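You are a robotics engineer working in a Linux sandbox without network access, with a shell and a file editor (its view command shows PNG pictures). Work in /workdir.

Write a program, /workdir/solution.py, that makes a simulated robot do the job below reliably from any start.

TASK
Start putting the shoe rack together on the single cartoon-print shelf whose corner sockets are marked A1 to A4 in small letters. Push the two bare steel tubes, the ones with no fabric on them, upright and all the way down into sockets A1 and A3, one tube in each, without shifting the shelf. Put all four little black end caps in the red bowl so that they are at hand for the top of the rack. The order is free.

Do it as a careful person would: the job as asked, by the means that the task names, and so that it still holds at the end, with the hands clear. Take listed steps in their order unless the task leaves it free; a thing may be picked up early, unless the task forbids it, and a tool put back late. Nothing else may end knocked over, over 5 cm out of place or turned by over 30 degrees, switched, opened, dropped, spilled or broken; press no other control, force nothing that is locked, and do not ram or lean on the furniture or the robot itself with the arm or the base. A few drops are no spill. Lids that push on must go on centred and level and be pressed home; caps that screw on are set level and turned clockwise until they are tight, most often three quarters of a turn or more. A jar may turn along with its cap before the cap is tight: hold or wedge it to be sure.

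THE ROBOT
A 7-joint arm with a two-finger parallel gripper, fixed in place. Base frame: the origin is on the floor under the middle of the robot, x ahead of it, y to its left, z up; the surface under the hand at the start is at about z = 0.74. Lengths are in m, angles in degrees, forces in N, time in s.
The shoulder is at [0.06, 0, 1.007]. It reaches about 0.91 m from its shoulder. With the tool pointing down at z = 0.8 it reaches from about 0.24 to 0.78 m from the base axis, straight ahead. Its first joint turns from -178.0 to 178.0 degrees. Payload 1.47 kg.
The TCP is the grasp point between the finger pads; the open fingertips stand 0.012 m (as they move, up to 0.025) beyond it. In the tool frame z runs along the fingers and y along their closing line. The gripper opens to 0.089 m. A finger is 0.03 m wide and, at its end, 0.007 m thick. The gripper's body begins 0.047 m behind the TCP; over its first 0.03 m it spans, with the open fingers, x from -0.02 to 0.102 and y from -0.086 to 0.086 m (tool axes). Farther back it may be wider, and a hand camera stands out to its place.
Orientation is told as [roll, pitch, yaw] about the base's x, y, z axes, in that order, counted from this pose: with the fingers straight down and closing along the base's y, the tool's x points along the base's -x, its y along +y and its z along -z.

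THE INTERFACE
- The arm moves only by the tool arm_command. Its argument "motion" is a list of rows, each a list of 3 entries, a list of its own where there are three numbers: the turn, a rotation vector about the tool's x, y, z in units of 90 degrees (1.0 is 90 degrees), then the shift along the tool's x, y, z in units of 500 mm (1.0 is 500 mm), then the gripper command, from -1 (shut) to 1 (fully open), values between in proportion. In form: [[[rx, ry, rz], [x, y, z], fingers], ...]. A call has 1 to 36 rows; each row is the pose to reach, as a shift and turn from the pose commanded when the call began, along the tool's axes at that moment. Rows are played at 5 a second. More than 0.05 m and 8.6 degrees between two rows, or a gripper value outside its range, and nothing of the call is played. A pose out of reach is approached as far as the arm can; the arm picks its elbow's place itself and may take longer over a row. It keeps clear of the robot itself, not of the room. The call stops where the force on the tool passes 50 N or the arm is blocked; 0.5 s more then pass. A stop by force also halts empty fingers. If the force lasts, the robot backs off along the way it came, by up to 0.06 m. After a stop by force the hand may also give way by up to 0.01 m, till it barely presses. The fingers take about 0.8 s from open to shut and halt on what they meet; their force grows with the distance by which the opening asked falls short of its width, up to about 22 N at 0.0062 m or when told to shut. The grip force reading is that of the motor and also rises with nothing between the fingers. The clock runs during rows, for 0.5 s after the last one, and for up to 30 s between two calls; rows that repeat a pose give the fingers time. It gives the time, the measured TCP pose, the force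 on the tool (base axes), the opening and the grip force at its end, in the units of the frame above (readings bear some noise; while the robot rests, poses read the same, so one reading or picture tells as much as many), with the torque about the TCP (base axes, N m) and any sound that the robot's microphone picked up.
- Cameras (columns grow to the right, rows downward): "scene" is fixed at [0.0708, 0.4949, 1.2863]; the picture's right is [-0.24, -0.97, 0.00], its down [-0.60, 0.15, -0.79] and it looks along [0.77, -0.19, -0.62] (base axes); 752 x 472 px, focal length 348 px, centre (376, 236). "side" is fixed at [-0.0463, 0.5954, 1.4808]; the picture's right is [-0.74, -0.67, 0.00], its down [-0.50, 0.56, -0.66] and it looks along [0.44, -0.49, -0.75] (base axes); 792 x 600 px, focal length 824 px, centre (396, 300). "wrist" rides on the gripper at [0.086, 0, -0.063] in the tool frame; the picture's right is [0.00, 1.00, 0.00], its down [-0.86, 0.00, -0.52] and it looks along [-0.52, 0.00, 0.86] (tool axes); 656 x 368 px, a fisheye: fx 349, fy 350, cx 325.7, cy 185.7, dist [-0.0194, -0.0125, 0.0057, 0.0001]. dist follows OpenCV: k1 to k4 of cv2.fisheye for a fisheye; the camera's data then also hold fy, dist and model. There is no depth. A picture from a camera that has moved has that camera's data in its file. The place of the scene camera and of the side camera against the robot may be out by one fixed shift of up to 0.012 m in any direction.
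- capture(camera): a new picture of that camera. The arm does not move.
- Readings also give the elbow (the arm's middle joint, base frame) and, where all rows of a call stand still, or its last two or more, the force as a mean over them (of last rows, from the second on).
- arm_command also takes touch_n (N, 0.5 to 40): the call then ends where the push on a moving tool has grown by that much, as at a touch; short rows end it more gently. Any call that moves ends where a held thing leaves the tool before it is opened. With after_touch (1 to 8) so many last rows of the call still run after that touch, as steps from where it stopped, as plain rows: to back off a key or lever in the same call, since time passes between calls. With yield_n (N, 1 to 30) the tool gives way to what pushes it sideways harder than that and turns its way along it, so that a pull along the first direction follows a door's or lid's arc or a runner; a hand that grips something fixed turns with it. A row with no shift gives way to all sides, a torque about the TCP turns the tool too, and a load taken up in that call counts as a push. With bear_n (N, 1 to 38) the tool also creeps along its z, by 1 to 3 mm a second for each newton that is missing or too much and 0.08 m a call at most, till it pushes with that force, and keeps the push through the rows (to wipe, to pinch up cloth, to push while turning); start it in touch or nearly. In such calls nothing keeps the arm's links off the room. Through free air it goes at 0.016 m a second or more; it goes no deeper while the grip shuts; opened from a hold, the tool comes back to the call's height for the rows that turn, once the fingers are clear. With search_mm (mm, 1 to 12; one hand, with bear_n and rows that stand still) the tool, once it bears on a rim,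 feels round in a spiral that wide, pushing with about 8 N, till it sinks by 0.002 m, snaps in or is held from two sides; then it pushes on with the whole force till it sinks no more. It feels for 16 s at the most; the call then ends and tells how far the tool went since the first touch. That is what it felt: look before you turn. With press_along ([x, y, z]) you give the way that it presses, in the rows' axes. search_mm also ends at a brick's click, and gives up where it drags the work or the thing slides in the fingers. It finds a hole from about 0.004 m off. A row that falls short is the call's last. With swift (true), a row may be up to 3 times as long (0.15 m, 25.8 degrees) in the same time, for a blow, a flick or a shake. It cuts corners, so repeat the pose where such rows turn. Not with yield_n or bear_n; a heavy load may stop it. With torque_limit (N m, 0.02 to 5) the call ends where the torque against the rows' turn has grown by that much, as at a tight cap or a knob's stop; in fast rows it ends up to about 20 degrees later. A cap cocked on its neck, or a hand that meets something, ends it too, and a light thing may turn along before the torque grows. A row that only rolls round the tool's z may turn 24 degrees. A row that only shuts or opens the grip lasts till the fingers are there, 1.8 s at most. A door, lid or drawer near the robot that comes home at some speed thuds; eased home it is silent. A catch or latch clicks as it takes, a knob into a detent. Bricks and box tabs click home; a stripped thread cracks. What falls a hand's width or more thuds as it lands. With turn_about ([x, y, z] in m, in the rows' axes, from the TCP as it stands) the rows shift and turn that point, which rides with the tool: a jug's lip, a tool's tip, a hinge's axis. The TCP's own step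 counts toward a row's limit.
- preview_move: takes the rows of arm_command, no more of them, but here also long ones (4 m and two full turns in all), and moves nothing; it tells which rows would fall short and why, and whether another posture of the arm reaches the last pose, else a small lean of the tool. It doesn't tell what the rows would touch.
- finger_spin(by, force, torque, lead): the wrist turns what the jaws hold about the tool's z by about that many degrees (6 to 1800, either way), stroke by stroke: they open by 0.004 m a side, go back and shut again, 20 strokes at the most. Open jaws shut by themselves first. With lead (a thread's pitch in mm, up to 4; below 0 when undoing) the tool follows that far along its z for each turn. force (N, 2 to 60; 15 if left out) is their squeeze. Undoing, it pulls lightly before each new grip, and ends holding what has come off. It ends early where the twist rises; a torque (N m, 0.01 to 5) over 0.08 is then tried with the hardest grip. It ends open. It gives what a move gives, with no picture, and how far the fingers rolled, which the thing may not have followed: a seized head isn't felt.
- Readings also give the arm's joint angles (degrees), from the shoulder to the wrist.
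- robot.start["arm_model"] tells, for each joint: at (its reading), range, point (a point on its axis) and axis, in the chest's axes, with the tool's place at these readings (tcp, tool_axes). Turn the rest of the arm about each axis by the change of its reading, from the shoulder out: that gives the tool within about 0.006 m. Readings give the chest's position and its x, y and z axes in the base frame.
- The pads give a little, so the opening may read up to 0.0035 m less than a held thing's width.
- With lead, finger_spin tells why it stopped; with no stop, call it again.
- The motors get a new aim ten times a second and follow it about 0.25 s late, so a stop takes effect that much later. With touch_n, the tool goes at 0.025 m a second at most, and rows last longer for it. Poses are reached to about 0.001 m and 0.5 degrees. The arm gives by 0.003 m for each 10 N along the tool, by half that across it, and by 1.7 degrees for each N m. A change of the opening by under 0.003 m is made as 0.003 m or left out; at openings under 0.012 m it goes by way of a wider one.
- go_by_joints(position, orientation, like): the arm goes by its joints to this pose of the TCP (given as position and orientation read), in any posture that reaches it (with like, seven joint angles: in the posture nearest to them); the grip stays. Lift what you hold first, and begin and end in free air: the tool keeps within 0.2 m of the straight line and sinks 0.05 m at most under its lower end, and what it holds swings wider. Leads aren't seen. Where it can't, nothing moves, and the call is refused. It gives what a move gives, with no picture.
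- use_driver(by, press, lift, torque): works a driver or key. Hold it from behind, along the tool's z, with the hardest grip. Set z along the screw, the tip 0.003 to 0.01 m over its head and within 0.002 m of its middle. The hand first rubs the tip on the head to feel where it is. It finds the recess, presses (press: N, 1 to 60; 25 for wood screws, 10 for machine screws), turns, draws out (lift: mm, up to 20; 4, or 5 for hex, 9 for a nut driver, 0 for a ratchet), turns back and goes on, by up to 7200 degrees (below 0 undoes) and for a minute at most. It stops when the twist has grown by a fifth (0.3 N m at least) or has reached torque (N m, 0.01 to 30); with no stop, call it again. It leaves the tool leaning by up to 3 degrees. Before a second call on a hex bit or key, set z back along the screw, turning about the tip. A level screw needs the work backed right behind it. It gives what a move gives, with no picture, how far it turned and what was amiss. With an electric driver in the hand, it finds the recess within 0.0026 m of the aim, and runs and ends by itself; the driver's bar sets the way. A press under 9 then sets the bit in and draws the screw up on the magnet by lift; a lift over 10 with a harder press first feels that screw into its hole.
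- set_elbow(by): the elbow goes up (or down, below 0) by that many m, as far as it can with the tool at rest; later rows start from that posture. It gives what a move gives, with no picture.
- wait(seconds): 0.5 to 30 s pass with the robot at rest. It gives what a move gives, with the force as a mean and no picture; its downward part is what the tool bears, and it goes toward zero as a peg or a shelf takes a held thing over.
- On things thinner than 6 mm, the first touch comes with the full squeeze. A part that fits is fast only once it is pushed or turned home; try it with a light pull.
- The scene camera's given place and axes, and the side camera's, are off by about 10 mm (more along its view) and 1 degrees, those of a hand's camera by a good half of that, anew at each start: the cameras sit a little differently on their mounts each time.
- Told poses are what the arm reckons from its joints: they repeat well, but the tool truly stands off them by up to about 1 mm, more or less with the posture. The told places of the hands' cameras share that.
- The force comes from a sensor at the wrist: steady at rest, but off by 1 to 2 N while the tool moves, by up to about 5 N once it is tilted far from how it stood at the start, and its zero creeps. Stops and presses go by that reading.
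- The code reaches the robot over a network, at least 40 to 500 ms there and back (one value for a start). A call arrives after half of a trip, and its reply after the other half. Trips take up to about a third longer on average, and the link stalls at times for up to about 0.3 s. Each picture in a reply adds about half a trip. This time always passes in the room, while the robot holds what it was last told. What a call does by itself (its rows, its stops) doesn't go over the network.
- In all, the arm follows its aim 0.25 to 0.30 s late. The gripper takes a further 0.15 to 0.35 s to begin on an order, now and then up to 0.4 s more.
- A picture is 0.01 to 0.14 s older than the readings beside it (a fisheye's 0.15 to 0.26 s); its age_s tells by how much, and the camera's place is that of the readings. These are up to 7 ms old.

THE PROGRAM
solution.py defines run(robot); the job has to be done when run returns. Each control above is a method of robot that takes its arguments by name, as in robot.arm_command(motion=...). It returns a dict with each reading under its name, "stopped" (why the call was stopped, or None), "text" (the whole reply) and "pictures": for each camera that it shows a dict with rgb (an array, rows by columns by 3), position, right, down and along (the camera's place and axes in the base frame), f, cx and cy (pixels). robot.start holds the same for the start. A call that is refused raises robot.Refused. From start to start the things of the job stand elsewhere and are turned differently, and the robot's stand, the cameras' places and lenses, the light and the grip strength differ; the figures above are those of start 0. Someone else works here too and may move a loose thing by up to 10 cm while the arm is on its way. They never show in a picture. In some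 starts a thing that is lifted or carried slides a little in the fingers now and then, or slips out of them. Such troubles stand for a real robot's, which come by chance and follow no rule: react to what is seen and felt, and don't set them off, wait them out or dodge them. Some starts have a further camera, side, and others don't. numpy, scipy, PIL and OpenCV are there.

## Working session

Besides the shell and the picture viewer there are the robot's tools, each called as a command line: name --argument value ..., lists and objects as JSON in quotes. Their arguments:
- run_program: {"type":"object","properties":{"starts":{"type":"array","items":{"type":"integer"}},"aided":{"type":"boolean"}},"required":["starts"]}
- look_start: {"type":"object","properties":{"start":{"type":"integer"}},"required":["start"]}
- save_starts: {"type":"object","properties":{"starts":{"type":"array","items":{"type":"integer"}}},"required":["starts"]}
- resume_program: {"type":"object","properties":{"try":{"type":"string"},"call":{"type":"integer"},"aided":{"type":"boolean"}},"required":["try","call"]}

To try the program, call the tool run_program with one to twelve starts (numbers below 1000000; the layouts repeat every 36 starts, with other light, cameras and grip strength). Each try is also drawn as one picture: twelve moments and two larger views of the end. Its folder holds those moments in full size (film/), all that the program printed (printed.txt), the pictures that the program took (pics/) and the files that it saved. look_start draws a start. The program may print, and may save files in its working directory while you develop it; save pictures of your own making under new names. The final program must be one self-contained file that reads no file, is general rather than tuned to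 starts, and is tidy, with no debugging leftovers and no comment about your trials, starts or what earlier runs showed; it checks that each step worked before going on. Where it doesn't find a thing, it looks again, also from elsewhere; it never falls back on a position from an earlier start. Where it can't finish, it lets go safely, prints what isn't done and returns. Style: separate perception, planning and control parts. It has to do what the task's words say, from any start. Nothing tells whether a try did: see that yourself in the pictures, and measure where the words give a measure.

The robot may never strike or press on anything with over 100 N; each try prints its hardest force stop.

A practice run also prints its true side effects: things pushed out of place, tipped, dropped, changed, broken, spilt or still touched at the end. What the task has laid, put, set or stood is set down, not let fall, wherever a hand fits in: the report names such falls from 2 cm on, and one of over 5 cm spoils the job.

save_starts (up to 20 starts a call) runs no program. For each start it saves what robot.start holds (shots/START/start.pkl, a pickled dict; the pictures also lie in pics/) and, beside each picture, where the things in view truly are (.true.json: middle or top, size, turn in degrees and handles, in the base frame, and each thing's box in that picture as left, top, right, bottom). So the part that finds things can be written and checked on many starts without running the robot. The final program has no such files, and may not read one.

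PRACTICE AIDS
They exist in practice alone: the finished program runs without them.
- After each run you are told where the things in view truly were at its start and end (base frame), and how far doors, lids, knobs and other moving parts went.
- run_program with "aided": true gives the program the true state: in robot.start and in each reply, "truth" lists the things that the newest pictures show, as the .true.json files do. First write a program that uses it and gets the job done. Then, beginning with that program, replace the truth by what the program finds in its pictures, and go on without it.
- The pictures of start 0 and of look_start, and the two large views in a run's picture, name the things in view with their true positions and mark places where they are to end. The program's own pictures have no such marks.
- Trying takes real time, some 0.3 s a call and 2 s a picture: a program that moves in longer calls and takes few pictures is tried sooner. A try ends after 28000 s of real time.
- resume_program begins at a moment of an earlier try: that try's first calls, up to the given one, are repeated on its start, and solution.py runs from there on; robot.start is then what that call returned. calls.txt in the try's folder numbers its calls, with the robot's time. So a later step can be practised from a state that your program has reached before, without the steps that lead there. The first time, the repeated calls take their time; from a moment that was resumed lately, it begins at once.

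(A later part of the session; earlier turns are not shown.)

```bash
cd /workdir; cat src/b3_close.py src/c_planning.py
```

```text
def locate_cap(view, cap):
    """The cap that shows at about the place of a given one, or None."""
    seen = [found for found in find_caps(Chart([view], cap.p, (0.06, 0.06), 0.001))
            if found.score > 0.35 and gap(found.p, cap.p) < 0.025]
    return min(seen, key=lambda found: gap(found.p, cap.p), default=None)


def locate_tube(view, tube, yaw):
    """The tube that shows at about the place of a given one, or None.

    Steel shows as a band of lengthwise streaks; the end is sought from which it runs along the yaw.
    """
    near = tube.p - heading(yaw) * TUBE_LENGTH / 2
    chart = Chart([view], near, (0.14, 0.045), 0.0007, yaw)
    length, width, box = 0.11, 2 * TUBE_RADIUS, chart.box

    def judge(streaks, seen):
        long, short = (np.abs(box(streaks, side, 0.0)) for side in (0.04, 0.008))
        edges = [box(long, length, 0.003, length / 2, k * TUBE_RADIUS) for k in (-1, 1)]
        inside, beyond = (box(short, 0.016, width, k * 0.008) for k in (1, -1))
        end = np.minimum((inside - beyond) / (box(short, 0.03, width, 0.02) + 0.1), 1.0)
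        band = (box(long, length, width, length / 2) + np.min(edges, 0)) / 2
        return band * (0.3 + end) * ramp(box(seen, 0.03, width), 0.8, 1.0)

    light = cv2.GaussianBlur(np.log(chart.draw(View.brightness) + 0.1), (0, 0), 0.5)
    seen = cv2.erode(chart.seen, np.ones((7, 7)))
    bend = cv2.Sobel(light, -1, 0, 2) * seen
    score, yaws = chart.best_turn([bend / (np.abs(bend) + 0.06), seen], np.arange(-10, 10.1, 0.5), judge)
    for best, end, cell in chart.peaks(score * (np.linalg.norm(chart.places - near, axis=2) < 0.025), 0.19, 0.05):
        return Tube(end + heading(yaws[cell]) * (TUBE_LENGTH / 2 + 0.001), yaws[cell], best)
    return None


def locate_bowl(view, near):
    """The middle of the bowl's rim if it shows within a hand's breadth or so of a place, or None."""
    found = find_bowl(Chart([view], near, (0.2, 0.2), 0.0015))
    return found[0][1] if found and found[0][0] > 0.25 else None


def caps_in_bowl(view, bowl):
    """The places of the black spots on the bowl's floor, from its middle."""
    level = bowl - (BOWL_HEIGHT - BOWL_FLOOR - CAP_HEIGHT / 2) * UP
    chart = Chart([view], level, (0.055, 0.055), 0.0007)
    red, green = (chart.draw(lambda view: view.colours()[..., k]) for k in (0, 1))
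    dark = chart.seen * ramp(green / (red + 0.01), 0.4, 0.58) * (1 - ramp(green, 0.5, 0.7))
    score = chart.ring(dark, 0.0, 0.0045) + 0.3 * chart.ring(dark, 0.0045, 0.009)
    score *= np.linalg.norm(chart.places - level, axis=2) < BOWL_FLOOR_RADIUS + 0.002
    places = []
    while score.max() > 0.9:
        places.append(chart.places[np.unravel_index(score.argmax(), score.shape)])
        score *= np.linalg.norm(chart.places - places[-1], axis=2) > 0.013
    return [place - bowl for place in places]


def locate_socket(view, near, reach):
    """The best thin bright ring with a darker inside within reach of a place, as (score, middle)."""
    chart = Chart([view], near, (reach + 0.01, reach + 0.01), 0.0003)
    light = np.log(chart.draw(View.brightness) + 0.1)
    inside, rim, outside = (chart.around(light, BORE_RADIUS + d, 32) for d in (-0.0008, 0.0008, 0.0025))
    votes = 0.65 * np.tanh((rim - inside) / 0.15) + 0.35 * np.tanh((rim - outside) / 0.15)
    score = (votes * chart.around(chart.seen, BORE_RADIUS, 32)).mean(0)
    score *= np.linalg.norm(chart.places - near, axis=2) < reach
    cell = np.unravel_index(score.argmax(), score.shape)
    return float(score[cell]), chart.places[cell]


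def lettering(text, step, blur):
    """A picture of a mark at its true size, dark on light."""
    paper = np.full((round(0.009 / step), round(0.014 / step)), 255, np.uint8)
    for letter in text:
        points = np.reshape(STROKES[letter], (-1, 2)) * [0.001, -0.001] / step + np.array(paper.shape[::-1]) / 2
        cv2.polylines(paper, [np.round(16 * points).astype(np.int32)], False, 0, round(0.001 / step), cv2.LINE_AA, 4)
    return cv2.GaussianBlur(paper / np.float32(255), (0, 0), blur / step)


def read_mark(view, socket):
    """The mark on the side bar next to a socket, either way up, or "" if none is legible."""
    step = 0.00025
    middle = socket.p + MARK_OFFSET * heading(socket.inward)
    patch = Chart([view], middle, (0.011, 0.008), step, socket.inward).draw(View.brightness)
    blur = 0.9 * np.linalg.norm(middle - view.eye) / view.lens[0, 0]
    scores = {mark: max(cv2.matchTemplate(side, lettering(mark, step, blur), cv2.TM_CCOEFF_NORMED).max()
                        for side in (patch, patch[::-1, ::-1])) for mark in ("A1", "A2", "A3", "A4")}
    mark = max(scores, key=scores.get)
    return mark if scores[mark] > 0.8 else ""


def sight_tip(views, tip):
    """The ray (origin and direction, tool frame) to the middle of a held tube's end, and its score.

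    The end's outline stands still in the views while all that lies behind it moves.
    """
    view = views[-1]
    direction, side = unit(tip - TUBE_GRIP), np.array([0.0, 1.0, 0.0])
    front = np.cross(side, direction)
    angles = np.radians(np.linspace(-70, 70, 21))[:, None]
    arc = tip + TUBE_RADIUS * (np.cos(angles) * front + np.sin(angles) * side)
    flanks = [tip + k * TUBE_RADIUS * side - np.linspace(0.001, 0.02, 20)[:, None] * direction for k in (-1, 1)]
    shifts = np.dstack(np.meshgrid(np.arange(-12, 12.1, 0.5), np.arange(-40, 40.1, 0.25))).reshape(-1, 2)
    evidence = np.zeros((len(views), len(shifts)))
    for row, other in zip(evidence, views):
        colours = np.log(other.colours(0.7) + 0.15)
        for line, weight in zip([arc, *flanks], (0.6, 0.2, 0.2)):
            pixels = view.project(view.from_tool(line))
            normals = unit(np.gradient(pixels, axis=0))[:, ::-1] * [1, -1]
            near, far = (cv2.remap(colours, (shifts[:, None] + pixels + k * normals).astype(np.float32), None,
                                   cv2.INTER_LINEAR) for k in (-1, 1))
            change = np.linalg.norm(near - far, axis=2)
            row += weight * (change / (change + 0.15)).mean(1)
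    score = (evidence.mean(0) + evidence.min(0)) / 2
    pixel = view.project(view.from_tool(tip)) + shifts[score.argmax()]
    return view.calibration.place, view.rays(pixel) @ view.hand_R, float(score.max())


def point_at_level(origin, ray, view, z):
    """The point of a ray of the tool frame that was at the level z when a view was taken."""
    return origin + ray * (z - view.from_tool(origin)[2]) / (view.hand_R @ ray)[2]

# ------------------------------------------------------------------------------------------------
# Planning
# ------------------------------------------------------------------------------------------------

class Kinematics:
    """The arm's joints, solved for many poses at once."""

    REST = np.radians([0.0, 15.0, 0.0, 110.0, 0.0, 60.0, 0.0])
    PULL = np.array([0.0, 0.0, 1.0, 0.0, 0.35, 0.0, 0.0])

    def __init__(self, start):
        model = start["arm_model"]
        origin, chest = np.array(start["chest position"]), np.array(start["chest axes"])
        self.zero = np.radians(model["at"])
        self.low, self.high = np.radians(model["range"]).T
        self.points = origin + np.array(model["point"]) @ chest
        self.axes = unit(np.array(model["axis"]) @ chest)
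        self.tcp = origin + np.array(model["tcp"]) @ chest
        self.tool = (np.array(model["tool_axes"]) @ chest).T
        self.shoulder = self.points[1]

    def azimuth(self, p):
        return bearing(p - self.shoulder)

    def place(self, azimuth, radius, z):
        return at_height(self.shoulder + radius * heading(azimuth), z)

    def forward(self, q):
        n = len(q)
        R, t = np.tile(np.eye(3), (n, 1, 1)), np.zeros((n, 3))
        points, axes = np.empty((n, 7, 3)), np.empty((n, 7, 3))
        for j in range(7):
            points[:, j], axes[:, j] = R @ self.points[j] + t, R @ self.axes[j]
            R = R @ Rotation.from_rotvec(np.outer(q[:, j] - self.zero[j], self.axes[j])).as_matrix()
            t = points[:, j] - R @ self.points[j]
        return R @ self.tcp + t, R @ self.tool, points, axes

    def seed(self, poses):
        """Plain elbow-up postures to start the search from."""
        q = np.tile(self.REST, (len(poses), 1))
        for row, pose in zip(q, poses):
            azimuth = self.azimuth(pose.p)
            row[0], row[6] = np.radians([azimuth, wrap(azimuth - pose.yaw - 180.0)])
        return q

    def solve(self, goal_p, goal_R, q):
        """Joint angles (radians) for the goals, searched from q, and which goals are reached."""
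        for step in range(60):
            p, R, points, axes = self.forward(q)
            turn = Rotation.from_matrix(goal_R @ R.transpose(0, 2, 1)).as_rotvec()
            error = np.hstack([goal_p - p, 0.25 * turn])
            J = np.concatenate([np.cross(axes, p[:, None] - points), 0.25 * axes], 2)
            inverse = J @ np.linalg.inv(J.transpose(0, 2, 1) @ J + 1e-4 * np.eye(6))
            pull = self.PULL * (self.REST - q)
            pull[:, 6] = 6.0 * (np.clip(q[:, 6], -2.7, 2.7) - q[:, 6])
            pull *= 0.25 if step < 50 else 0.0
            rest = error - np.einsum("nji,nj->ni", J, pull)
            dq = pull + np.einsum("nij,nj->ni", inverse, rest)
            q = q + dq * np.minimum(1.0, 0.25 / (np.abs(dq).max(1, keepdims=True) + 1e-9))
        inside = np.all((q > self.low + 0.03) & (q < self.high - 0.03), 1)
        return q, inside & (np.linalg.norm(error, axis=1) < 0.001)

    def postures(self, poses):
        return self.solve(np.array([s.p for s in poses]), np.array([s.R for s in poses]), self.seed(poses))

    @staticmethod
    def strain(q):
        """How near the postures come to a joint's stop, full stretch or a straight wrist."""
        d = np.degrees(q)
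        over = [np.abs(d[:, 6]) - 150, 45 - d[:, 3], d[:, 3] - 155, 25 - d[:, 5],
                d[:, 5] - 135, np.abs(d[:, 4]) - 80, np.abs(d[:, 2]) - 45]
        return np.sum(np.maximum(0.0, np.array(over) / 15.0) ** 2, 0)


def hand_balls(opening, held=None):
    """Balls (x, y, z, radius) that cover the hand and what it holds, in the tool frame."""
    balls = [(0.085, 0, -0.07, 0.026), (0.06, 0, -0.1, 0.018), (-0.045, 0, -0.12, 0.026),
             (0, 0, -0.19, 0.045), (0, 0, -0.25, 0.055)]
    for side in (-1, 1):
        y = side * opening / 2
        balls += [(x, y + side * 0.0035, z, 0.0045)
                  for x in (-0.012, -0.004, 0.004, 0.012) for z in (0.022, 0.014, 0.007)]
        balls += [(x, y + side * 0.007, z, 0.009) for x in (-0.008, 0.008) for z in (0, -0.012, -0.024)]
        balls += [(0, y + side * 0.014, -0.04, 0.018), (0, y + side * 0.035, -0.065, 0.018),
                  (0, side * 0.025, -0.115, 0.042), (0, side * 0.02, -0.15, 0.042)]
    balls = np.array(balls, float)
    return balls if held is None else np.vstack([balls, held])


def tube_balls(tip):
    points = tip - np.outer(np.linspace(0.004, TUBE_LENGTH - 0.004, 15), unit(tip - TUBE_GRIP))
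    return np.column_stack([points, np.full(len(points), 0.007)])


CAP_BALL = np.array([[0.0, 0.0, FINGER_REACH, 0.011]])


def shelf_corners(middle, inward):
    """Where a shelf's sockets are, the near ones first."""
    return [Socket(middle + (side * SHELF_LENGTH * heading(inward + 90) - SHELF_WIDTH * heading(inward + turn)) / 2,
                   inward + turn) for turn in (0, 180) for side in (-1, 1)]


def kit_blocks(world):
    """The shelf, and the ground to either side of it where the other parts of the kit lie.

    Till the shelf is known, these may lie anywhere.
    """
    if world.shelf is None:
        return [Block(np.zeros(3), world.table, world.table + CLUTTER_HEIGHT, 2.0)]
    (middle, yaw), z = world.shelf, world.table
    inward, along = heading(yaw), heading(yaw + 90)
    blocks = [Block(middle, z, z + POST_HEIGHT, 0.0, (SHELF_WIDTH / 2 - 0.008, SHELF_LENGTH / 2), yaw)]
    for side in (-1, 1):
        bar = middle + side * along * SHELF_LENGTH / 2
        blocks += [Block(bar, z, z + POST_HEIGHT, POST_RADIUS, (SHELF_WIDTH / 2, 0), yaw),
                   Block(bar + side * along * 0.25 + inward * 0.206, z, z + CLUTTER_HEIGHT, 0.0, (0.3, 0.2), yaw)]
    return blocks


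def bowl_blocks(world):
    """The bowl as three steps that widen upward."""
    if world.bowl is None:
        return []
    levels = np.linspace(world.table, world.table + BOWL_HEIGHT, 4)
    return [Block(world.bowl, *step) for step in zip(levels, levels[1:], np.linspace(0.054, BOWL_RADIUS + 0.002, 3))]


def tube_block(tube):
    z = tube.p[2]
    return Block(tube.p, z - TUBE_RADIUS, z + TUBE_RADIUS, TUBE_RADIUS, (TUBE_LENGTH / 2 - 0.003, 0), tube.yaw)


def blocks_of(world, but=None):
    """All that stands on the table, but for the one thing that the hand is to work on."""
    z = world.table
    blocks = [Block(c.p, z, z + CAP_HEIGHT, CAP_RADIUS) for c in world.caps if c is not but]
    blocks += [tube_block(t) for t in world.tubes if t is not but]
    if world.bowl is not but:
        blocks += bowl_blocks(world)
    blocks += [Block(s.p, z, s.p[2] - BORE_DEPTH + TUBE_LENGTH, 0.012)
               for s in world.sockets.values() if s.filled]
    return blocks + kit_blocks(world)


class Planner:
    """Chooses grasps, looks and ways that the arm can reach and that keep clear of things."""

    def __init__(self, kinematics, world):
        self.kin, self.world = kinematics, world

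    def clearance(self, q, balls, but=None, floor=None):
        """The room round hand and wrist in each posture.

        At work the fingers may be at the table. On its way the hand keeps above a floor,
        the height of the loose things, for these may have been moved.
        """
        p, R, points, axes = self.kin.forward(q)
        hand = p[:, None] + np.einsum("nij,kj->nki", R, balls[:, :3])
        forearm = np.stack([points[:, 5] - d * axes[:, 4] for d in (0.0, 0.08, 0.16)], 1)
        centres = np.concatenate([hand, forearm], 1)
        radii = np.concatenate([balls[:, 3], np.full(3, 0.06)])
        room = centres[..., 2] - self.world.table
        room = np.where(radii < 0.015, np.inf, room) if floor is None else room - floor
        for block in blocks_of(self.world, but):
            room = np.minimum(room, block.distance(centres))
        return (room - radii).min(1)

    def rank(self, options, costs, balls, but=None, wanted=0.015, least=-0.002, now=None):
        """Orders options (equally long lists of poses) by clearance, strain and their own costs."""
        q, reached = self.kin.postures([s for option in options for s in option])
        shape = (len(options), -1)
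        room = self.clearance(q, balls, but).reshape(shape).min(1)
        strain = np.where(reached, self.kin.strain(q), np.inf).reshape(shape).max(1)
        total = np.array(costs) + strain + 12.0 * np.maximum(0.0, 1.0 - room / wanted) ** 2
        if now is not None:
            total += 0.15 * np.abs(q[:, 6].reshape(shape)[:, 0] - now[6])
        return [(options[k], total[k]) for k in np.argsort(total)
                if np.isfinite(total[k]) and room[k] > least]

    def fits(self, pose, balls):
        return bool(self.rank([[pose]], [0.0], balls, least=0.005))

    def looks(self, place, height, now, yaw=None):
        """Poses from which the camera sees a place from about straight above, the best first."""
        options, costs = [], []
        for lean in (0, 15):
            for turn in range(0, 360, 20):
                eye = place + height * (UP + np.tan(np.radians(lean)) * unit(at_height(self.kin.shoulder - place, 0)))
                options.append([Pose.placing(CAMERA, eye, turn, LOOK_PITCH)])
                costs.append(lean / 10 + (0 if yaw is None else abs(wrap(turn - yaw)) / 60))
        return [option[0] for option, _ in self.rank(options, costs, hand_balls(FULL_OPENING),
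                                                     wanted=0.04, least=0.02, now=now)]

    def peeks(self, place, side, now):
        """Poses from which the camera sees a place slantwise from one side, the best first."""
        options, costs = [], []
        for height in (0.18, 0.24, 0.3):
            eye = place + height * (UP + 0.7 * heading(side))
            for turn, pitch in ((180, 0.0), (90, LOOK_PITCH), (-90, LOOK_PITCH)):
                options.append([Pose.placing(CAMERA, eye, side + turn, pitch)])
                costs.append(10 * height)
        return [option[0] for option, _ in self.rank(options, costs, hand_balls(FULL_OPENING),
                                                     wanted=0.04, least=0.02, now=now)]

    def bowl_yaw(self, now):
        """The hand's yaw for work in the bowl; quarter turns keep the caps in a square."""
        low = self.world.bowl - (BOWL_HEIGHT - BOWL_FLOOR - CAP_HANG) * UP
        yaws = np.arange(0, 360, 15)
        options = [[Pose(low, yaw), Pose(low + 0.06 * UP, yaw)] for yaw in yaws]
        ranked = self.rank(options, 2.0 * (yaws % 90 > 0), hand_balls(0.03), self.world.bowl,
                           wanted=0.04, least=0.005, now=now)
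        if not ranked:
            raise Trouble("there is no room for the hand at the bowl")
        return ranked[0][0][0].yaw

    def bowl_spots(self, taken, yaw, width):
        """Places on the bowl's floor with room for the fingers, the outer and roomier ones first."""
        half = np.array([FINGER_HALF_WIDTH, width / 2 + 0.011])
        axes = np.array([heading(yaw), heading(yaw + 90)])
        steps = np.arange(-0.024, 0.025, 0.002)
        spots = np.array([(x, y) for x in steps for y in steps])
        room = BOWL_FLOOR_RADIUS + 0.006 - np.linalg.norm(np.abs(spots) + half, axis=1)
        for place in taken:
            apart = np.abs(spots - axes @ place) - half
            room = np.minimum(room, np.linalg.norm(np.maximum(apart, 0), axis=1)
                              + np.minimum(apart.max(1), 0) - STEM_RADIUS)
        merit = np.minimum(room, 0.004) + 0.1 * np.abs(spots).min(1)
        chosen = []
        for spot in spots[np.argsort(-merit)]:
            if all(np.linalg.norm(spot - other) > 0.015 for other in chosen):
                chosen.append(spot)
        return [self.world.bowl + spot @ axes for spot in chosen]

    def bowl_slide(self, lack):
        """The short, clear shift of the bowl that does most to lessen lack(its middle), a length."""
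        bowl = self.world.bowl
        ways = np.array([length * heading(angle) for length in np.arange(0.0, 0.061, 0.005)
                         for angle in range(0, 360, 10)])
        costs = np.array([max(lack(bowl + way), 0.0) + 0.1 * np.linalg.norm(way) for way in ways])
        for block in blocks_of(self.world, bowl):
            room = block.distance(at_height(bowl, block.bottom) + ways)
            costs[room < min(room[0], BOWL_RADIUS + 0.004)] = np.inf
        if costs.min() > costs[0] - 0.003:
            raise Trouble("there is no room to slide the bowl")
        return ways[costs.argmin()]

    def cap_grasp(self, cap, now):
        """The grasp of a cap and the opening to come down with."""
        tips = self.world.table + CAP_HANG - FINGER_REACH
        for opening in (0.034, 0.026, 0.021):
            options, costs = [], []
            for pitch in (0, 20, -20, 35):
                edge = np.array([-0.6 * FINGER_HALF_WIDTH * np.sign(pitch), 0.0, FINGER_REACH])
                lift = 0.4 * FINGER_HALF_WIDTH * abs(np.sin(np.radians(pitch)))
                for yaw in range(0, 360, 10):
                    grasp = Pose.placing(edge, at_height(cap.p, tips + lift), yaw, pitch)
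                    options.append([grasp, grasp.raised(0.02), grasp.raised(0.06)])
                    eye = grasp.raised(0.025).p + grasp.R @ CAMERA
                    hidden = bowl_blocks(self.world)[-1].sight_gap(cap.p, eye) < CAP_RADIUS
                    costs.append(abs(pitch) / 10 + 20 * hidden)
            ranked = self.rank(options, costs, hand_balls(opening), cap, wanted=0.01, now=now)
            if ranked and (ranked[0][1] < 8 or opening < 0.025):
                return ranked[0][0][0], opening
        raise Trouble("there is no room for the fingers at the cap")

    def tube_grasps(self, tube):
        """Leaning grasps of a tube as (cost, pose, opening), the best first."""
        corner = np.array([-FINGER_HALF_WIDTH, 0.0, FINGER_REACH])
        found = []
        for opening, narrow in ((0.032, 0.0), (0.024, 1.0), (0.018, 3.0)):
            options, costs = [], []
            for yaw in (tube.yaw, tube.yaw + 180):
                for ahead in (0.09, 0.08, 0.1, 0.07, 0.11, 0.06):
                    place = tube.p + heading(yaw) * (ahead - TUBE_LENGTH / 2) - 0.0043 * UP
                    grasp = Pose.placing(corner, place, yaw, TUBE_PITCH)
                    options.append([grasp, grasp.raised(0.02), grasp.raised(0.07)])
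                    costs.append(narrow + abs(ahead - 0.09) * 50)
            found += [(cost, option[0], opening) for option, cost
                      in self.rank(options, costs, hand_balls(opening), tube, wanted=0.008)]
        return sorted(found, key=lambda f: f[0])

    def gauge_poses(self, socket, tip, yaw):
        """Poses that show a held tube's end against the print, and last one with it over the side bar."""
        inside = at_height(self.world.shelf[0] - socket.p, 0.0)
        poses = [tip_before(socket.p + share * inside, 0.02, tip, yaw) for share in (0.44, 0.37, 0.3)]
        over_bar = socket.p + 0.035 * heading(socket.inward) + 0.015 * UP
        return [*poses, Pose.placing(tip, over_bar, yaw, upright_pitch(tip))]

    def sight_pose(self, socket, height, tip, yaw):
        """The pose that shows a socket next to a held tube's end, which stays so high above its rim."""
        side = heading(yaw + 90)
        side *= np.copysign(0.02, side @ (self.world.shelf[0] - socket.p))
        return tip_before(socket.p + side, height, tip, yaw)

    def stand_yaw(self, socket, tip, now):
        """The hand's yaw for standing a held tube in a socket."""
        options, costs = [], []
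        for yaw in range(0, 360, 10):
            home = Pose.placing(tip, socket.p - BORE_DEPTH * UP, yaw, upright_pitch(tip))
            options.append([home, home.raised(0.05), home.shifted(-0.07 * home.R[:, 2]),
                            self.sight_pose(socket, 0.011, tip, yaw), *self.gauge_poses(socket, tip, yaw)[::3]])
            costs.append((abs(wrap(yaw - socket.inward)) / 60) ** 2)
        ranked = self.rank(options, costs, hand_balls(0.034), wanted=0.025, least=0.005, now=now)
        if not ranked:
            raise Trouble("there is no room for the hand at the socket")
        return ranked[0][0][0].yaw

    def press_pose(self, top):
        """The pose, as upright as the arm's reach allows, with the shut fingertips flat on a tube's top."""
        options, costs = [], []
        for pitch in (0, -10, -20, -30):
            face = np.array([0.0, 0.0, FINGER_REACH + TUBE_RADIUS * abs(np.sin(np.radians(pitch)))])
            for turn in (0, -20, 20, -40, 40):
                pose = Pose.placing(face, top, self.kin.azimuth(top) + turn, pitch)
                options.append([pose, pose.raised(0.04)])
                costs.append(abs(pitch) / 10 + abs(turn) / 40)
        q, reached = self.kin.postures([pose for option in options for pose in option])
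        costs += np.where(reached, self.kin.strain(q), np.inf).reshape(-1, 2).max(1)
        if not np.isfinite(costs.min()):
            raise Trouble("the tube's top is out of reach")
        return options[costs.argmin()][0]

    def hops(self, now, final, goal, z, radius):
        """Postures that lead from one to another, at least at height z and at most at a radius."""
        here = self.kin.forward(now[None])[0][0]
        ends = np.array([(self.kin.azimuth(p), min(gap(p, self.kin.shoulder), radius), max(p[2], z))
                         for p in (here, goal)])
        count = int(np.ceil(max(gap(here, goal) / 0.2, np.abs(final - now)[:6].max() / 0.7,
                                abs(final[6] - now[6]) / 1.6, 1e-3)))
        shares = np.linspace(0.0, 1.0, count + 1)[:, None]
        seeds = now + shares * (final - now)
        places = np.array([self.kin.place(*c) for c in ends[0] + shares * (ends[1] - ends[0])])
        q, reached = self.kin.solve(places, self.kin.forward(seeds)[1], seeds)
        used = np.ones(count + 1, bool)
        used[0], used[-1] = (np.linalg.norm(a - b) > 0.01 for a, b in ((places[0], here), (places[-1], goal)))
        return np.vstack([q[used], final]) if reached[used].all() else None

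    def routes(self, now, goal, balls, floor):
        """Yields clear ways to a pose as lists of postures, low and direct ones first."""
        (final,), (reached,) = self.kin.postures([goal])
        if not reached:
            return
        needed = min(0.02, self.clearance(np.array([now, final]), balls, floor=floor).min() - 0.003)
        for rise in (0.0, 0.08, 0.11, 0.14, 0.18, 0.22, 0.27, 0.33):
            for radius in (np.inf, 0.55, 0.45):
                hops = self.hops(now, final, goal.p, self.world.table + rise, radius)
                if hops is None:
                    continue
                path = np.vstack([np.linspace(a, b, 16) for a, b in zip([now, *hops], hops)])
                if self.clearance(path, balls, floor=floor).min() >= needed:
                    yield hops


def upright_pitch(tip):
    """The hand's pitch at which a held tube with this tip (tool frame) points straight down."""
    direction = tip - TUBE_GRIP
    return -float(np.degrees(np.arctan2(direction[0], direction[2])))



def tip_before(place, height, tip, yaw):
    """The pose with a held tube upright and its end so high on the camera's line of sight to a place."""
    pitch = upright_pitch(tip)
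    ray = tool_axes([0.0, pitch, yaw]) @ (tip - CAMERA)
    return Pose.placing(tip, place + height * ray / ray[2], yaw, pitch)
```

```bash
cd /workdir; cat src/d_control.py; sed -n 1,270p src/e_job.py
```

```text
# ------------------------------------------------------------------------------------------------
# Control
# ------------------------------------------------------------------------------------------------

class Arm:
    """Turns poses into the robot's rows and keeps the latest readings."""

    MAX_ROWS = 36

    def __init__(self, robot):
        self.robot = robot
        self.reading = robot.start
        self.aim_p, self.aim_R = self.p, self.R
        self.opening = self.width

    @property
    def p(self):
        return np.array(self.reading["position"])

    @property
    def R(self):
        return tool_axes(self.reading["orientation"])

    @property
    def pose(self):
        _, pitch, yaw = self.reading["orientation"]
        return Pose(self.p, yaw, pitch)

    @property
    def width(self):
        return self.reading["gripper_width"]

    @property
    def force(self):
        return np.array(self.reading["contact_force"])

    @property
    def angles(self):
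        return np.radians(self.reading["joint angles"])

    def rows(self, frames):
        fingers = float(np.clip(2 * self.opening / FULL_OPENING - 1, -1, 1))
        return [[(Rotation.from_matrix(self.aim_R.T @ R).as_rotvec(degrees=True) / 90).tolist(),
                 (self.aim_R.T @ (p - self.aim_p) / 0.5).tolist(), fingers] for p, R in frames]

    def play(self, frames, **options):
        """Goes through (position, axes) frames; gives the reason of a stop, or None."""
        for k in range(0, len(frames), self.MAX_ROWS):
            part = frames[k:k + self.MAX_ROWS]
            self.reading = self.robot.arm_command(motion=self.rows(part), **options)
            if self.reading["stopped"]:
                self.aim_p, self.aim_R = self.p, self.R
                return self.reading["stopped"]
            self.aim_p, self.aim_R = part[-1]
        return None

    def line(self, p, R, step):
        turn = Rotation.from_matrix(R @ self.aim_R.T).as_rotvec()
        n = int(max(1, np.ceil(np.linalg.norm(p - self.aim_p) / step),
                    np.ceil(np.degrees(np.linalg.norm(turn)) / 5)))
        return [(self.aim_p + (p - self.aim_p) * s, Rotation.from_rotvec(turn * s).as_matrix() @ self.aim_R)
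                for s in np.arange(1, n + 1) / n]

    def move(self, pose, step=0.02, **options):
        return self.play(self.line(pose.p, pose.R, step), **options)

    def shift(self, by, step=0.02, **options):
        return self.play(self.line(self.aim_p + by, self.aim_R, step), **options)

    def miss(self, pose):
        """How far the hand is from a pose: the distance and the angle."""
        return (float(np.linalg.norm(self.p - pose.p)),
                float(np.degrees(Rotation.from_matrix(self.R @ pose.R.T).magnitude())))

    def hop(self, p, R, angles):
        """Goes to a pose by the joints, into the posture nearest to the given one."""
        orientation = Rotation.from_matrix(R @ TOOL_DOWN).as_euler("xyz", degrees=True)
        try:
            self.reading = self.robot.go_by_joints(position=p.tolist(), orientation=orientation.tolist(),
                                                   like=np.degrees(angles).tolist())
        except self.robot.Refused:
            return self.play(self.line(p, R, 0.02))
        self.aim_p, self.aim_R = (self.p, self.R) if self.reading["stopped"] else (p, R)
        return self.reading["stopped"]

    def settle(self, point, place, within=0.0004, tries=6):
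        """Nudges the hand till a point of the tool frame stands level over a place."""
        for _ in range(tries):
            error = at_height(place - (self.p + self.R @ point), 0.0)
            if np.linalg.norm(error) < within:
                return
            self.shift(0.8 * error)

    def touch(self, by, force=2.0, step=0.002):
        """Feels along a shift; tells whether something was met."""
        return self.shift(by, step, touch_n=force) is not None

    def grip(self, opening):
        self.opening = opening
        self.play([(self.aim_p, self.aim_R)] * (2 if opening == 0 else 4))

    def weigh(self):
        self.reading = self.robot.wait(seconds=0.5)
        return self.force

    def picture(self):
        """A picture of the hand's camera, taken once the arm has come to rest."""
        self.weigh()
        return self.robot.capture(camera="wrist")["pictures"]["wrist"]



# ------------------------------------------------------------------------------------------------
# The job
# ------------------------------------------------------------------------------------------------

class Job:
    """Looks, plans and moves step by step, and checks each step before the next."""

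    MAX_TROUBLES = 20
    LIKELY_CAP, SURE_CAP, SURE_TUBE = 0.42, 0.9, 0.29  # scores of finds

    def __init__(self, robot):
        self.arm = Arm(robot)
        self.kin = Kinematics(robot.start)
        self.world = World()
        self.planner = Planner(self.kin, self.world)
        self.calibration = Calibration()
        self.overviews = []
        self.surveys = 0
        self.sockets_known = False
        self.bowl_shift = np.zeros(3)  # how far the hand has slid the bowl
        self.letdowns = []  # places where a thing was sought in vain
        self.source = None  # where the held thing was taken: (pose, balls that cover it)

    # Looking and getting about

    def look(self):
        picture = self.arm.picture()
        return View(picture, self.arm.p, self.arm.R, self.arm.width, self.calibration)

    def check(self, stopped):
        if stopped:
            raise Trouble(f"the move was stopped: {stopped}")
        if self.source and self.arm.width < 0.005:
            raise Trouble("the fingers are empty")

    def balls(self):
        return hand_balls(self.arm.width, self.source[1] if self.source else None)

    def travel(self, goal, floor=BOWL_HEIGHT - 0.01):
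        hops = next(self.planner.routes(self.arm.angles, goal, self.balls(), floor), None)
        if hops is None:
            raise Trouble("there is no clear way")
        places, axes, _, _ = self.kin.forward(hops)
        places[-1], axes[-1] = goal.p, goal.R
        for hop in zip(places, axes, hops):
            self.check(self.arm.hop(*hop))
        distance, angle = self.arm.miss(goal)
        if distance > 0.008 or angle > 3:
            raise Trouble("the hand fell short of its goal")

    def open_to(self, opening):
        if abs(self.arm.opening - opening) > 0.002:
            self.arm.grip(opening)

    def look_down_at(self, place, height, yaw=None):
        """A view of a place from above, or None if the camera can't get there."""
        for pose in self.planner.looks(place, height, self.arm.angles, yaw)[:1]:
            self.travel(pose)
            return self.look()
        return None

    def sweep(self):
        """Views from high up, fanning out each way till the table ends; each sweep differs a little."""
        self.open_to(FULL_OPENING)
        shift, radius, height = ((0, 0.52, 0.45), (12, 0.45, 0.4), (-6, 0.58, 0.4))[self.surveys % 3]
        self.surveys += 1
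        first = len(self.overviews)
        for steps in (range(0, -5, -1), range(1, 5)):
            for step in steps:
                azimuth = shift + 24 * step
                eye = self.kin.place(azimuth, radius, self.world.table + height)
                self.travel(Pose.placing(CAMERA, eye, azimuth - 90, LOOK_PITCH))
                self.overviews.append(self.look())
                if self.surveys == 1:
                    self.calibration.table_colour = table_colour(self.overviews)
                if abs(step) > 1 and self.overviews[-1].bareness().mean() < 0.2:
                    break
        self.calibration.place = camera_place(self.overviews)
        return self.overviews[first:]

    def peek_round_bowl(self):
        """Slanting views of the table under the bowl's rim."""
        views = []
        for side in 30 * self.surveys + np.arange(0, 360, 72):
            foot = at_height(self.world.bowl + 0.06 * heading(side), self.world.table)
            for pose in self.planner.peeks(foot, side, self.arm.angles)[:1]:
                self.travel(pose)
                views.append(self.look())
        return views

    def survey(self):
        """Finds the shelf, the bowl, and the caps and tubes that are still to be fetched."""
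        world, views = self.world, self.sweep()
        ground = np.array([view.eye for view in views])
        low, high = ground.min(0)[:2] - 0.45, ground.max(0)[:2] + 0.45

        def chart(height, step, blocks=()):
            middle = at_height((low + high) / 2, world.table + height)
            return Chart(views, middle, (high - low) / 2, step, blocks=blocks)

        def ground_chart():
            return chart(TUBE_RADIUS, 0.002, bowl_blocks(world) + kit_blocks(world))

        bowls = find_bowl(chart(BOWL_HEIGHT, 0.003))
        world.bowl = bowls[0][1] if bowls else None
        if not self.sockets_known:
            self.find_sockets(find_shelves(chart(POST_HEIGHT - 0.006, 0.005)))
        if world.bowl is not None:
            self.inspect_bowl()
        self.choose_caps(find_caps(ground_chart()))
        if world.bowl is not None and len(self.likely_caps()) < world.caps_missing:
            views += self.peek_round_bowl()
            self.choose_caps(find_caps(ground_chart()))
        self.choose_tubes(find_tubes(ground_chart()))

    def likeliest(self, found):
        """The finds within reach, the likeliest first.

        Finds count less far from the shelf's front or behind it, and where a thing was sought in vain.
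        """
        middle, inward = self.world.shelf
        front = middle - heading(inward) * SHELF_WIDTH / 2
        for thing in found:
            thing.score *= np.interp(gap(thing.p, front), (0.5, 0.7), (1.0, 0.5))
            thing.score *= np.interp((thing.p - front) @ heading(inward), (0.0, 0.05), (1.0, 0.5))
            thing.score *= 0.7 ** sum(gap(thing.p, place) < 0.03 for place in self.letdowns)
        return sorted((thing for thing in found if 0.22 < gap(thing.p, self.kin.shoulder) < 0.8
                       and all(block.distance(thing.p) > 0.005 for block in kit_blocks(self.world))),
                      key=lambda thing: -thing.score)

    def choose_caps(self, found):
        """Keeps as many finds as caps are missing, and all sure ones."""
        self.world.caps = [cap for rank, cap in enumerate(self.likeliest(found))
                           if rank < self.world.caps_missing or cap.score > self.SURE_CAP]

    def choose_tubes(self, found):
        """Looks at the likeliest finds from close above, and keeps the best as far as tubes are missing."""
        missing, tubes, found = len(WANTED_SOCKETS) - len(self.filled()), [], self.likeliest(found)
        for _ in range(6):
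            if not found or sum(tube.score > self.SURE_TUBE for tube in tubes) == missing:
                break
            tube = found[0]
            across = min(tube.yaw + 90, tube.yaw - 90, key=lambda yaw: abs(wrap(yaw - self.arm.pose.yaw)))
            view = self.look_down_at(tube.p, 0.2, across)
            ends = [locate_tube(view, tube, tube.yaw + turn) for turn in (0, 180)] if view else []
            if any(ends):
                tubes.append(max(filter(None, ends), key=lambda seen: seen.score))
            else:
                self.letdowns.append(tube.p)
            found = [other for other in found
                     if tube_block(tube).distance(other.p) > 0.01 or abs(wrap(2 * (other.yaw - tube.yaw))) > 40]
        self.world.tubes = sorted(tubes, key=lambda tube: -tube.score)[:missing]

    def likely_caps(self):
        return [cap for cap in self.world.caps if cap.score > self.LIKELY_CAP]

    def find_sockets(self, shelves):
        """Reads the marks at the corners of the likely shelves till both wanted sockets are known."""
        world = self.world
        filled = {mark: world.sockets[mark] for mark in self.filled()}
        for _, middle, yaw in shelves[:3]:
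            inward = yaw + 90 * np.sign(heading(yaw + 90) @ (middle - self.kin.shoulder))
            world.shelf, world.sockets = None, dict(filled)
            corners = shelf_corners(at_height(middle, world.table + POST_HEIGHT), inward)
            for socket in filled.values():
                corners.sort(key=lambda corner: gap(corner.p, socket.p))
                if gap(corners[0].p, socket.p) < SHELF_WIDTH / 2:
                    socket.p = corners.pop(0).p
            for corner in corners:
                mark, socket = self.read_corner(corner)
                if mark:
                    world.shelf = (middle, inward)
                if mark in WANTED_SOCKETS:
                    world.sockets.setdefault(mark, socket)
                if len(world.sockets) == len(WANTED_SOCKETS):
                    return self.fit_shelf()
        world.shelf, world.sockets = None, filled
        raise Trouble("the sockets were not found")

    def read_corner(self, socket):
        """The mark and true place of the socket at about a given place; it looks from several sides."""
        for height, turn in ((0.225, -60), (0.16, 60), (0.23, 60), (0.23, 180)):
            view = self.look_down_at(socket.p, height, socket.inward + turn)
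            if view is None:
                continue
            score, place = locate_socket(view, socket.p, 0.05)
            if score < 0.3:
                break
            mark = read_mark(view, replace(socket, p=place))
            if mark:
                return mark, replace(socket, p=place)
        return "", socket

    def fit_shelf(self):
        self.sockets_known = True
        a, b = self.world.sockets.values()
        if abs(gap(a.p, b.p) - SHELF_LENGTH) < 0.015:
            across = bearing(b.p - a.p) + 90
            a.inward = b.inward = across + 180 * (abs(wrap(across - a.inward)) > 90)
            self.world.shelf = ((a.p + b.p + SHELF_WIDTH * heading(a.inward)) / 2, a.inward)

    def inspect_bowl(self):
        """Finds the bowl anew from close above and counts the caps in it."""
        for _ in range(3):
            view = self.look_down_at(self.world.bowl, 0.2)
            bowl = view and locate_bowl(view, self.world.bowl)
            if bowl is None:
                break
            moved, self.world.bowl = gap(bowl, self.world.bowl), bowl
            if moved < 0.025:
                self.world.stowed = caps_in_bowl(view, bowl)
                return
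        raise Trouble("the bowl is not where it was")

    def filled(self):
        return [mark for mark, socket in self.world.sockets.items() if socket.filled]

    # Taking hold and letting go

    def take(self, grasp, above_table, widths, balls, lift):
        """Feels for the table from just above a grasp, shuts the fingers and lifts."""
        met = self.arm.touch(at_height((0, 0), grasp.p[2] - above_table - 0.006 - self.arm.aim_p[2]))
        error = self.arm.p[2] + above_table - grasp.p[2]
        if not met or error > 0.005:
            raise Trouble("the fingers did not come down on the table")
        self.arm.move(grasp.raised(error), 0.004)
        self.arm.grip(0)
        if not widths[0] < self.arm.width < widths[1]:
            raise Trouble(f"the fingers shut to {self.arm.width:.4f} m")
        self.source = (grasp.raised(error), balls)
        self.check(self.arm.move(grasp.raised(lift), 0.01))

    def release(self):
        self.source = None
        self.arm.grip(max(self.arm.width, 2 * STEM_RADIUS) + 0.009)

    def let_go(self):
        """Puts a held thing back where it was taken, and lifts the hand clear."""
        if self.source and self.arm.width > 0.005:
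            try:
                self.arm.shift(0.03 * UP, 0.01)
                self.travel(self.source[0].raised(0.065))
            except Trouble as trouble:
                print(f"Setting it down here, as {trouble}.")
            self.arm.touch(at_height((0, 0), self.world.table - self.arm.p[2]), step=0.003)
        self.release()
        self.arm.shift(np.clip(self.world.table + 0.11 - self.arm.p[2], 0.0, 0.09) * UP, 0.01)

    # Caps

    def pick_cap(self, cap):
        for _ in range(3):
            grasp, opening = self.planner.cap_grasp(cap, self.arm.angles)
            self.open_to(opening)
            self.travel(grasp.raised(0.06))
            seen = locate_cap(self.look(), cap)
            if seen is None:
                raise Trouble("no cap shows at its place")
            shift, cap.p = seen.p - cap.p, seen.p
            if np.linalg.norm(shift) < 0.008:
                break
        grasp = grasp.shifted(shift)
        self.check(self.arm.move(grasp.raised(0.025), 0.01))
        seen = locate_cap(self.look(), cap)
        if seen is None or gap(seen.p, cap.p) > 0.006:
            raise Trouble("the cap has moved")
        grasp = grasp.shifted(seen.p - cap.p)
        self.check(self.arm.move(grasp.raised(0.016), 0.01))
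```

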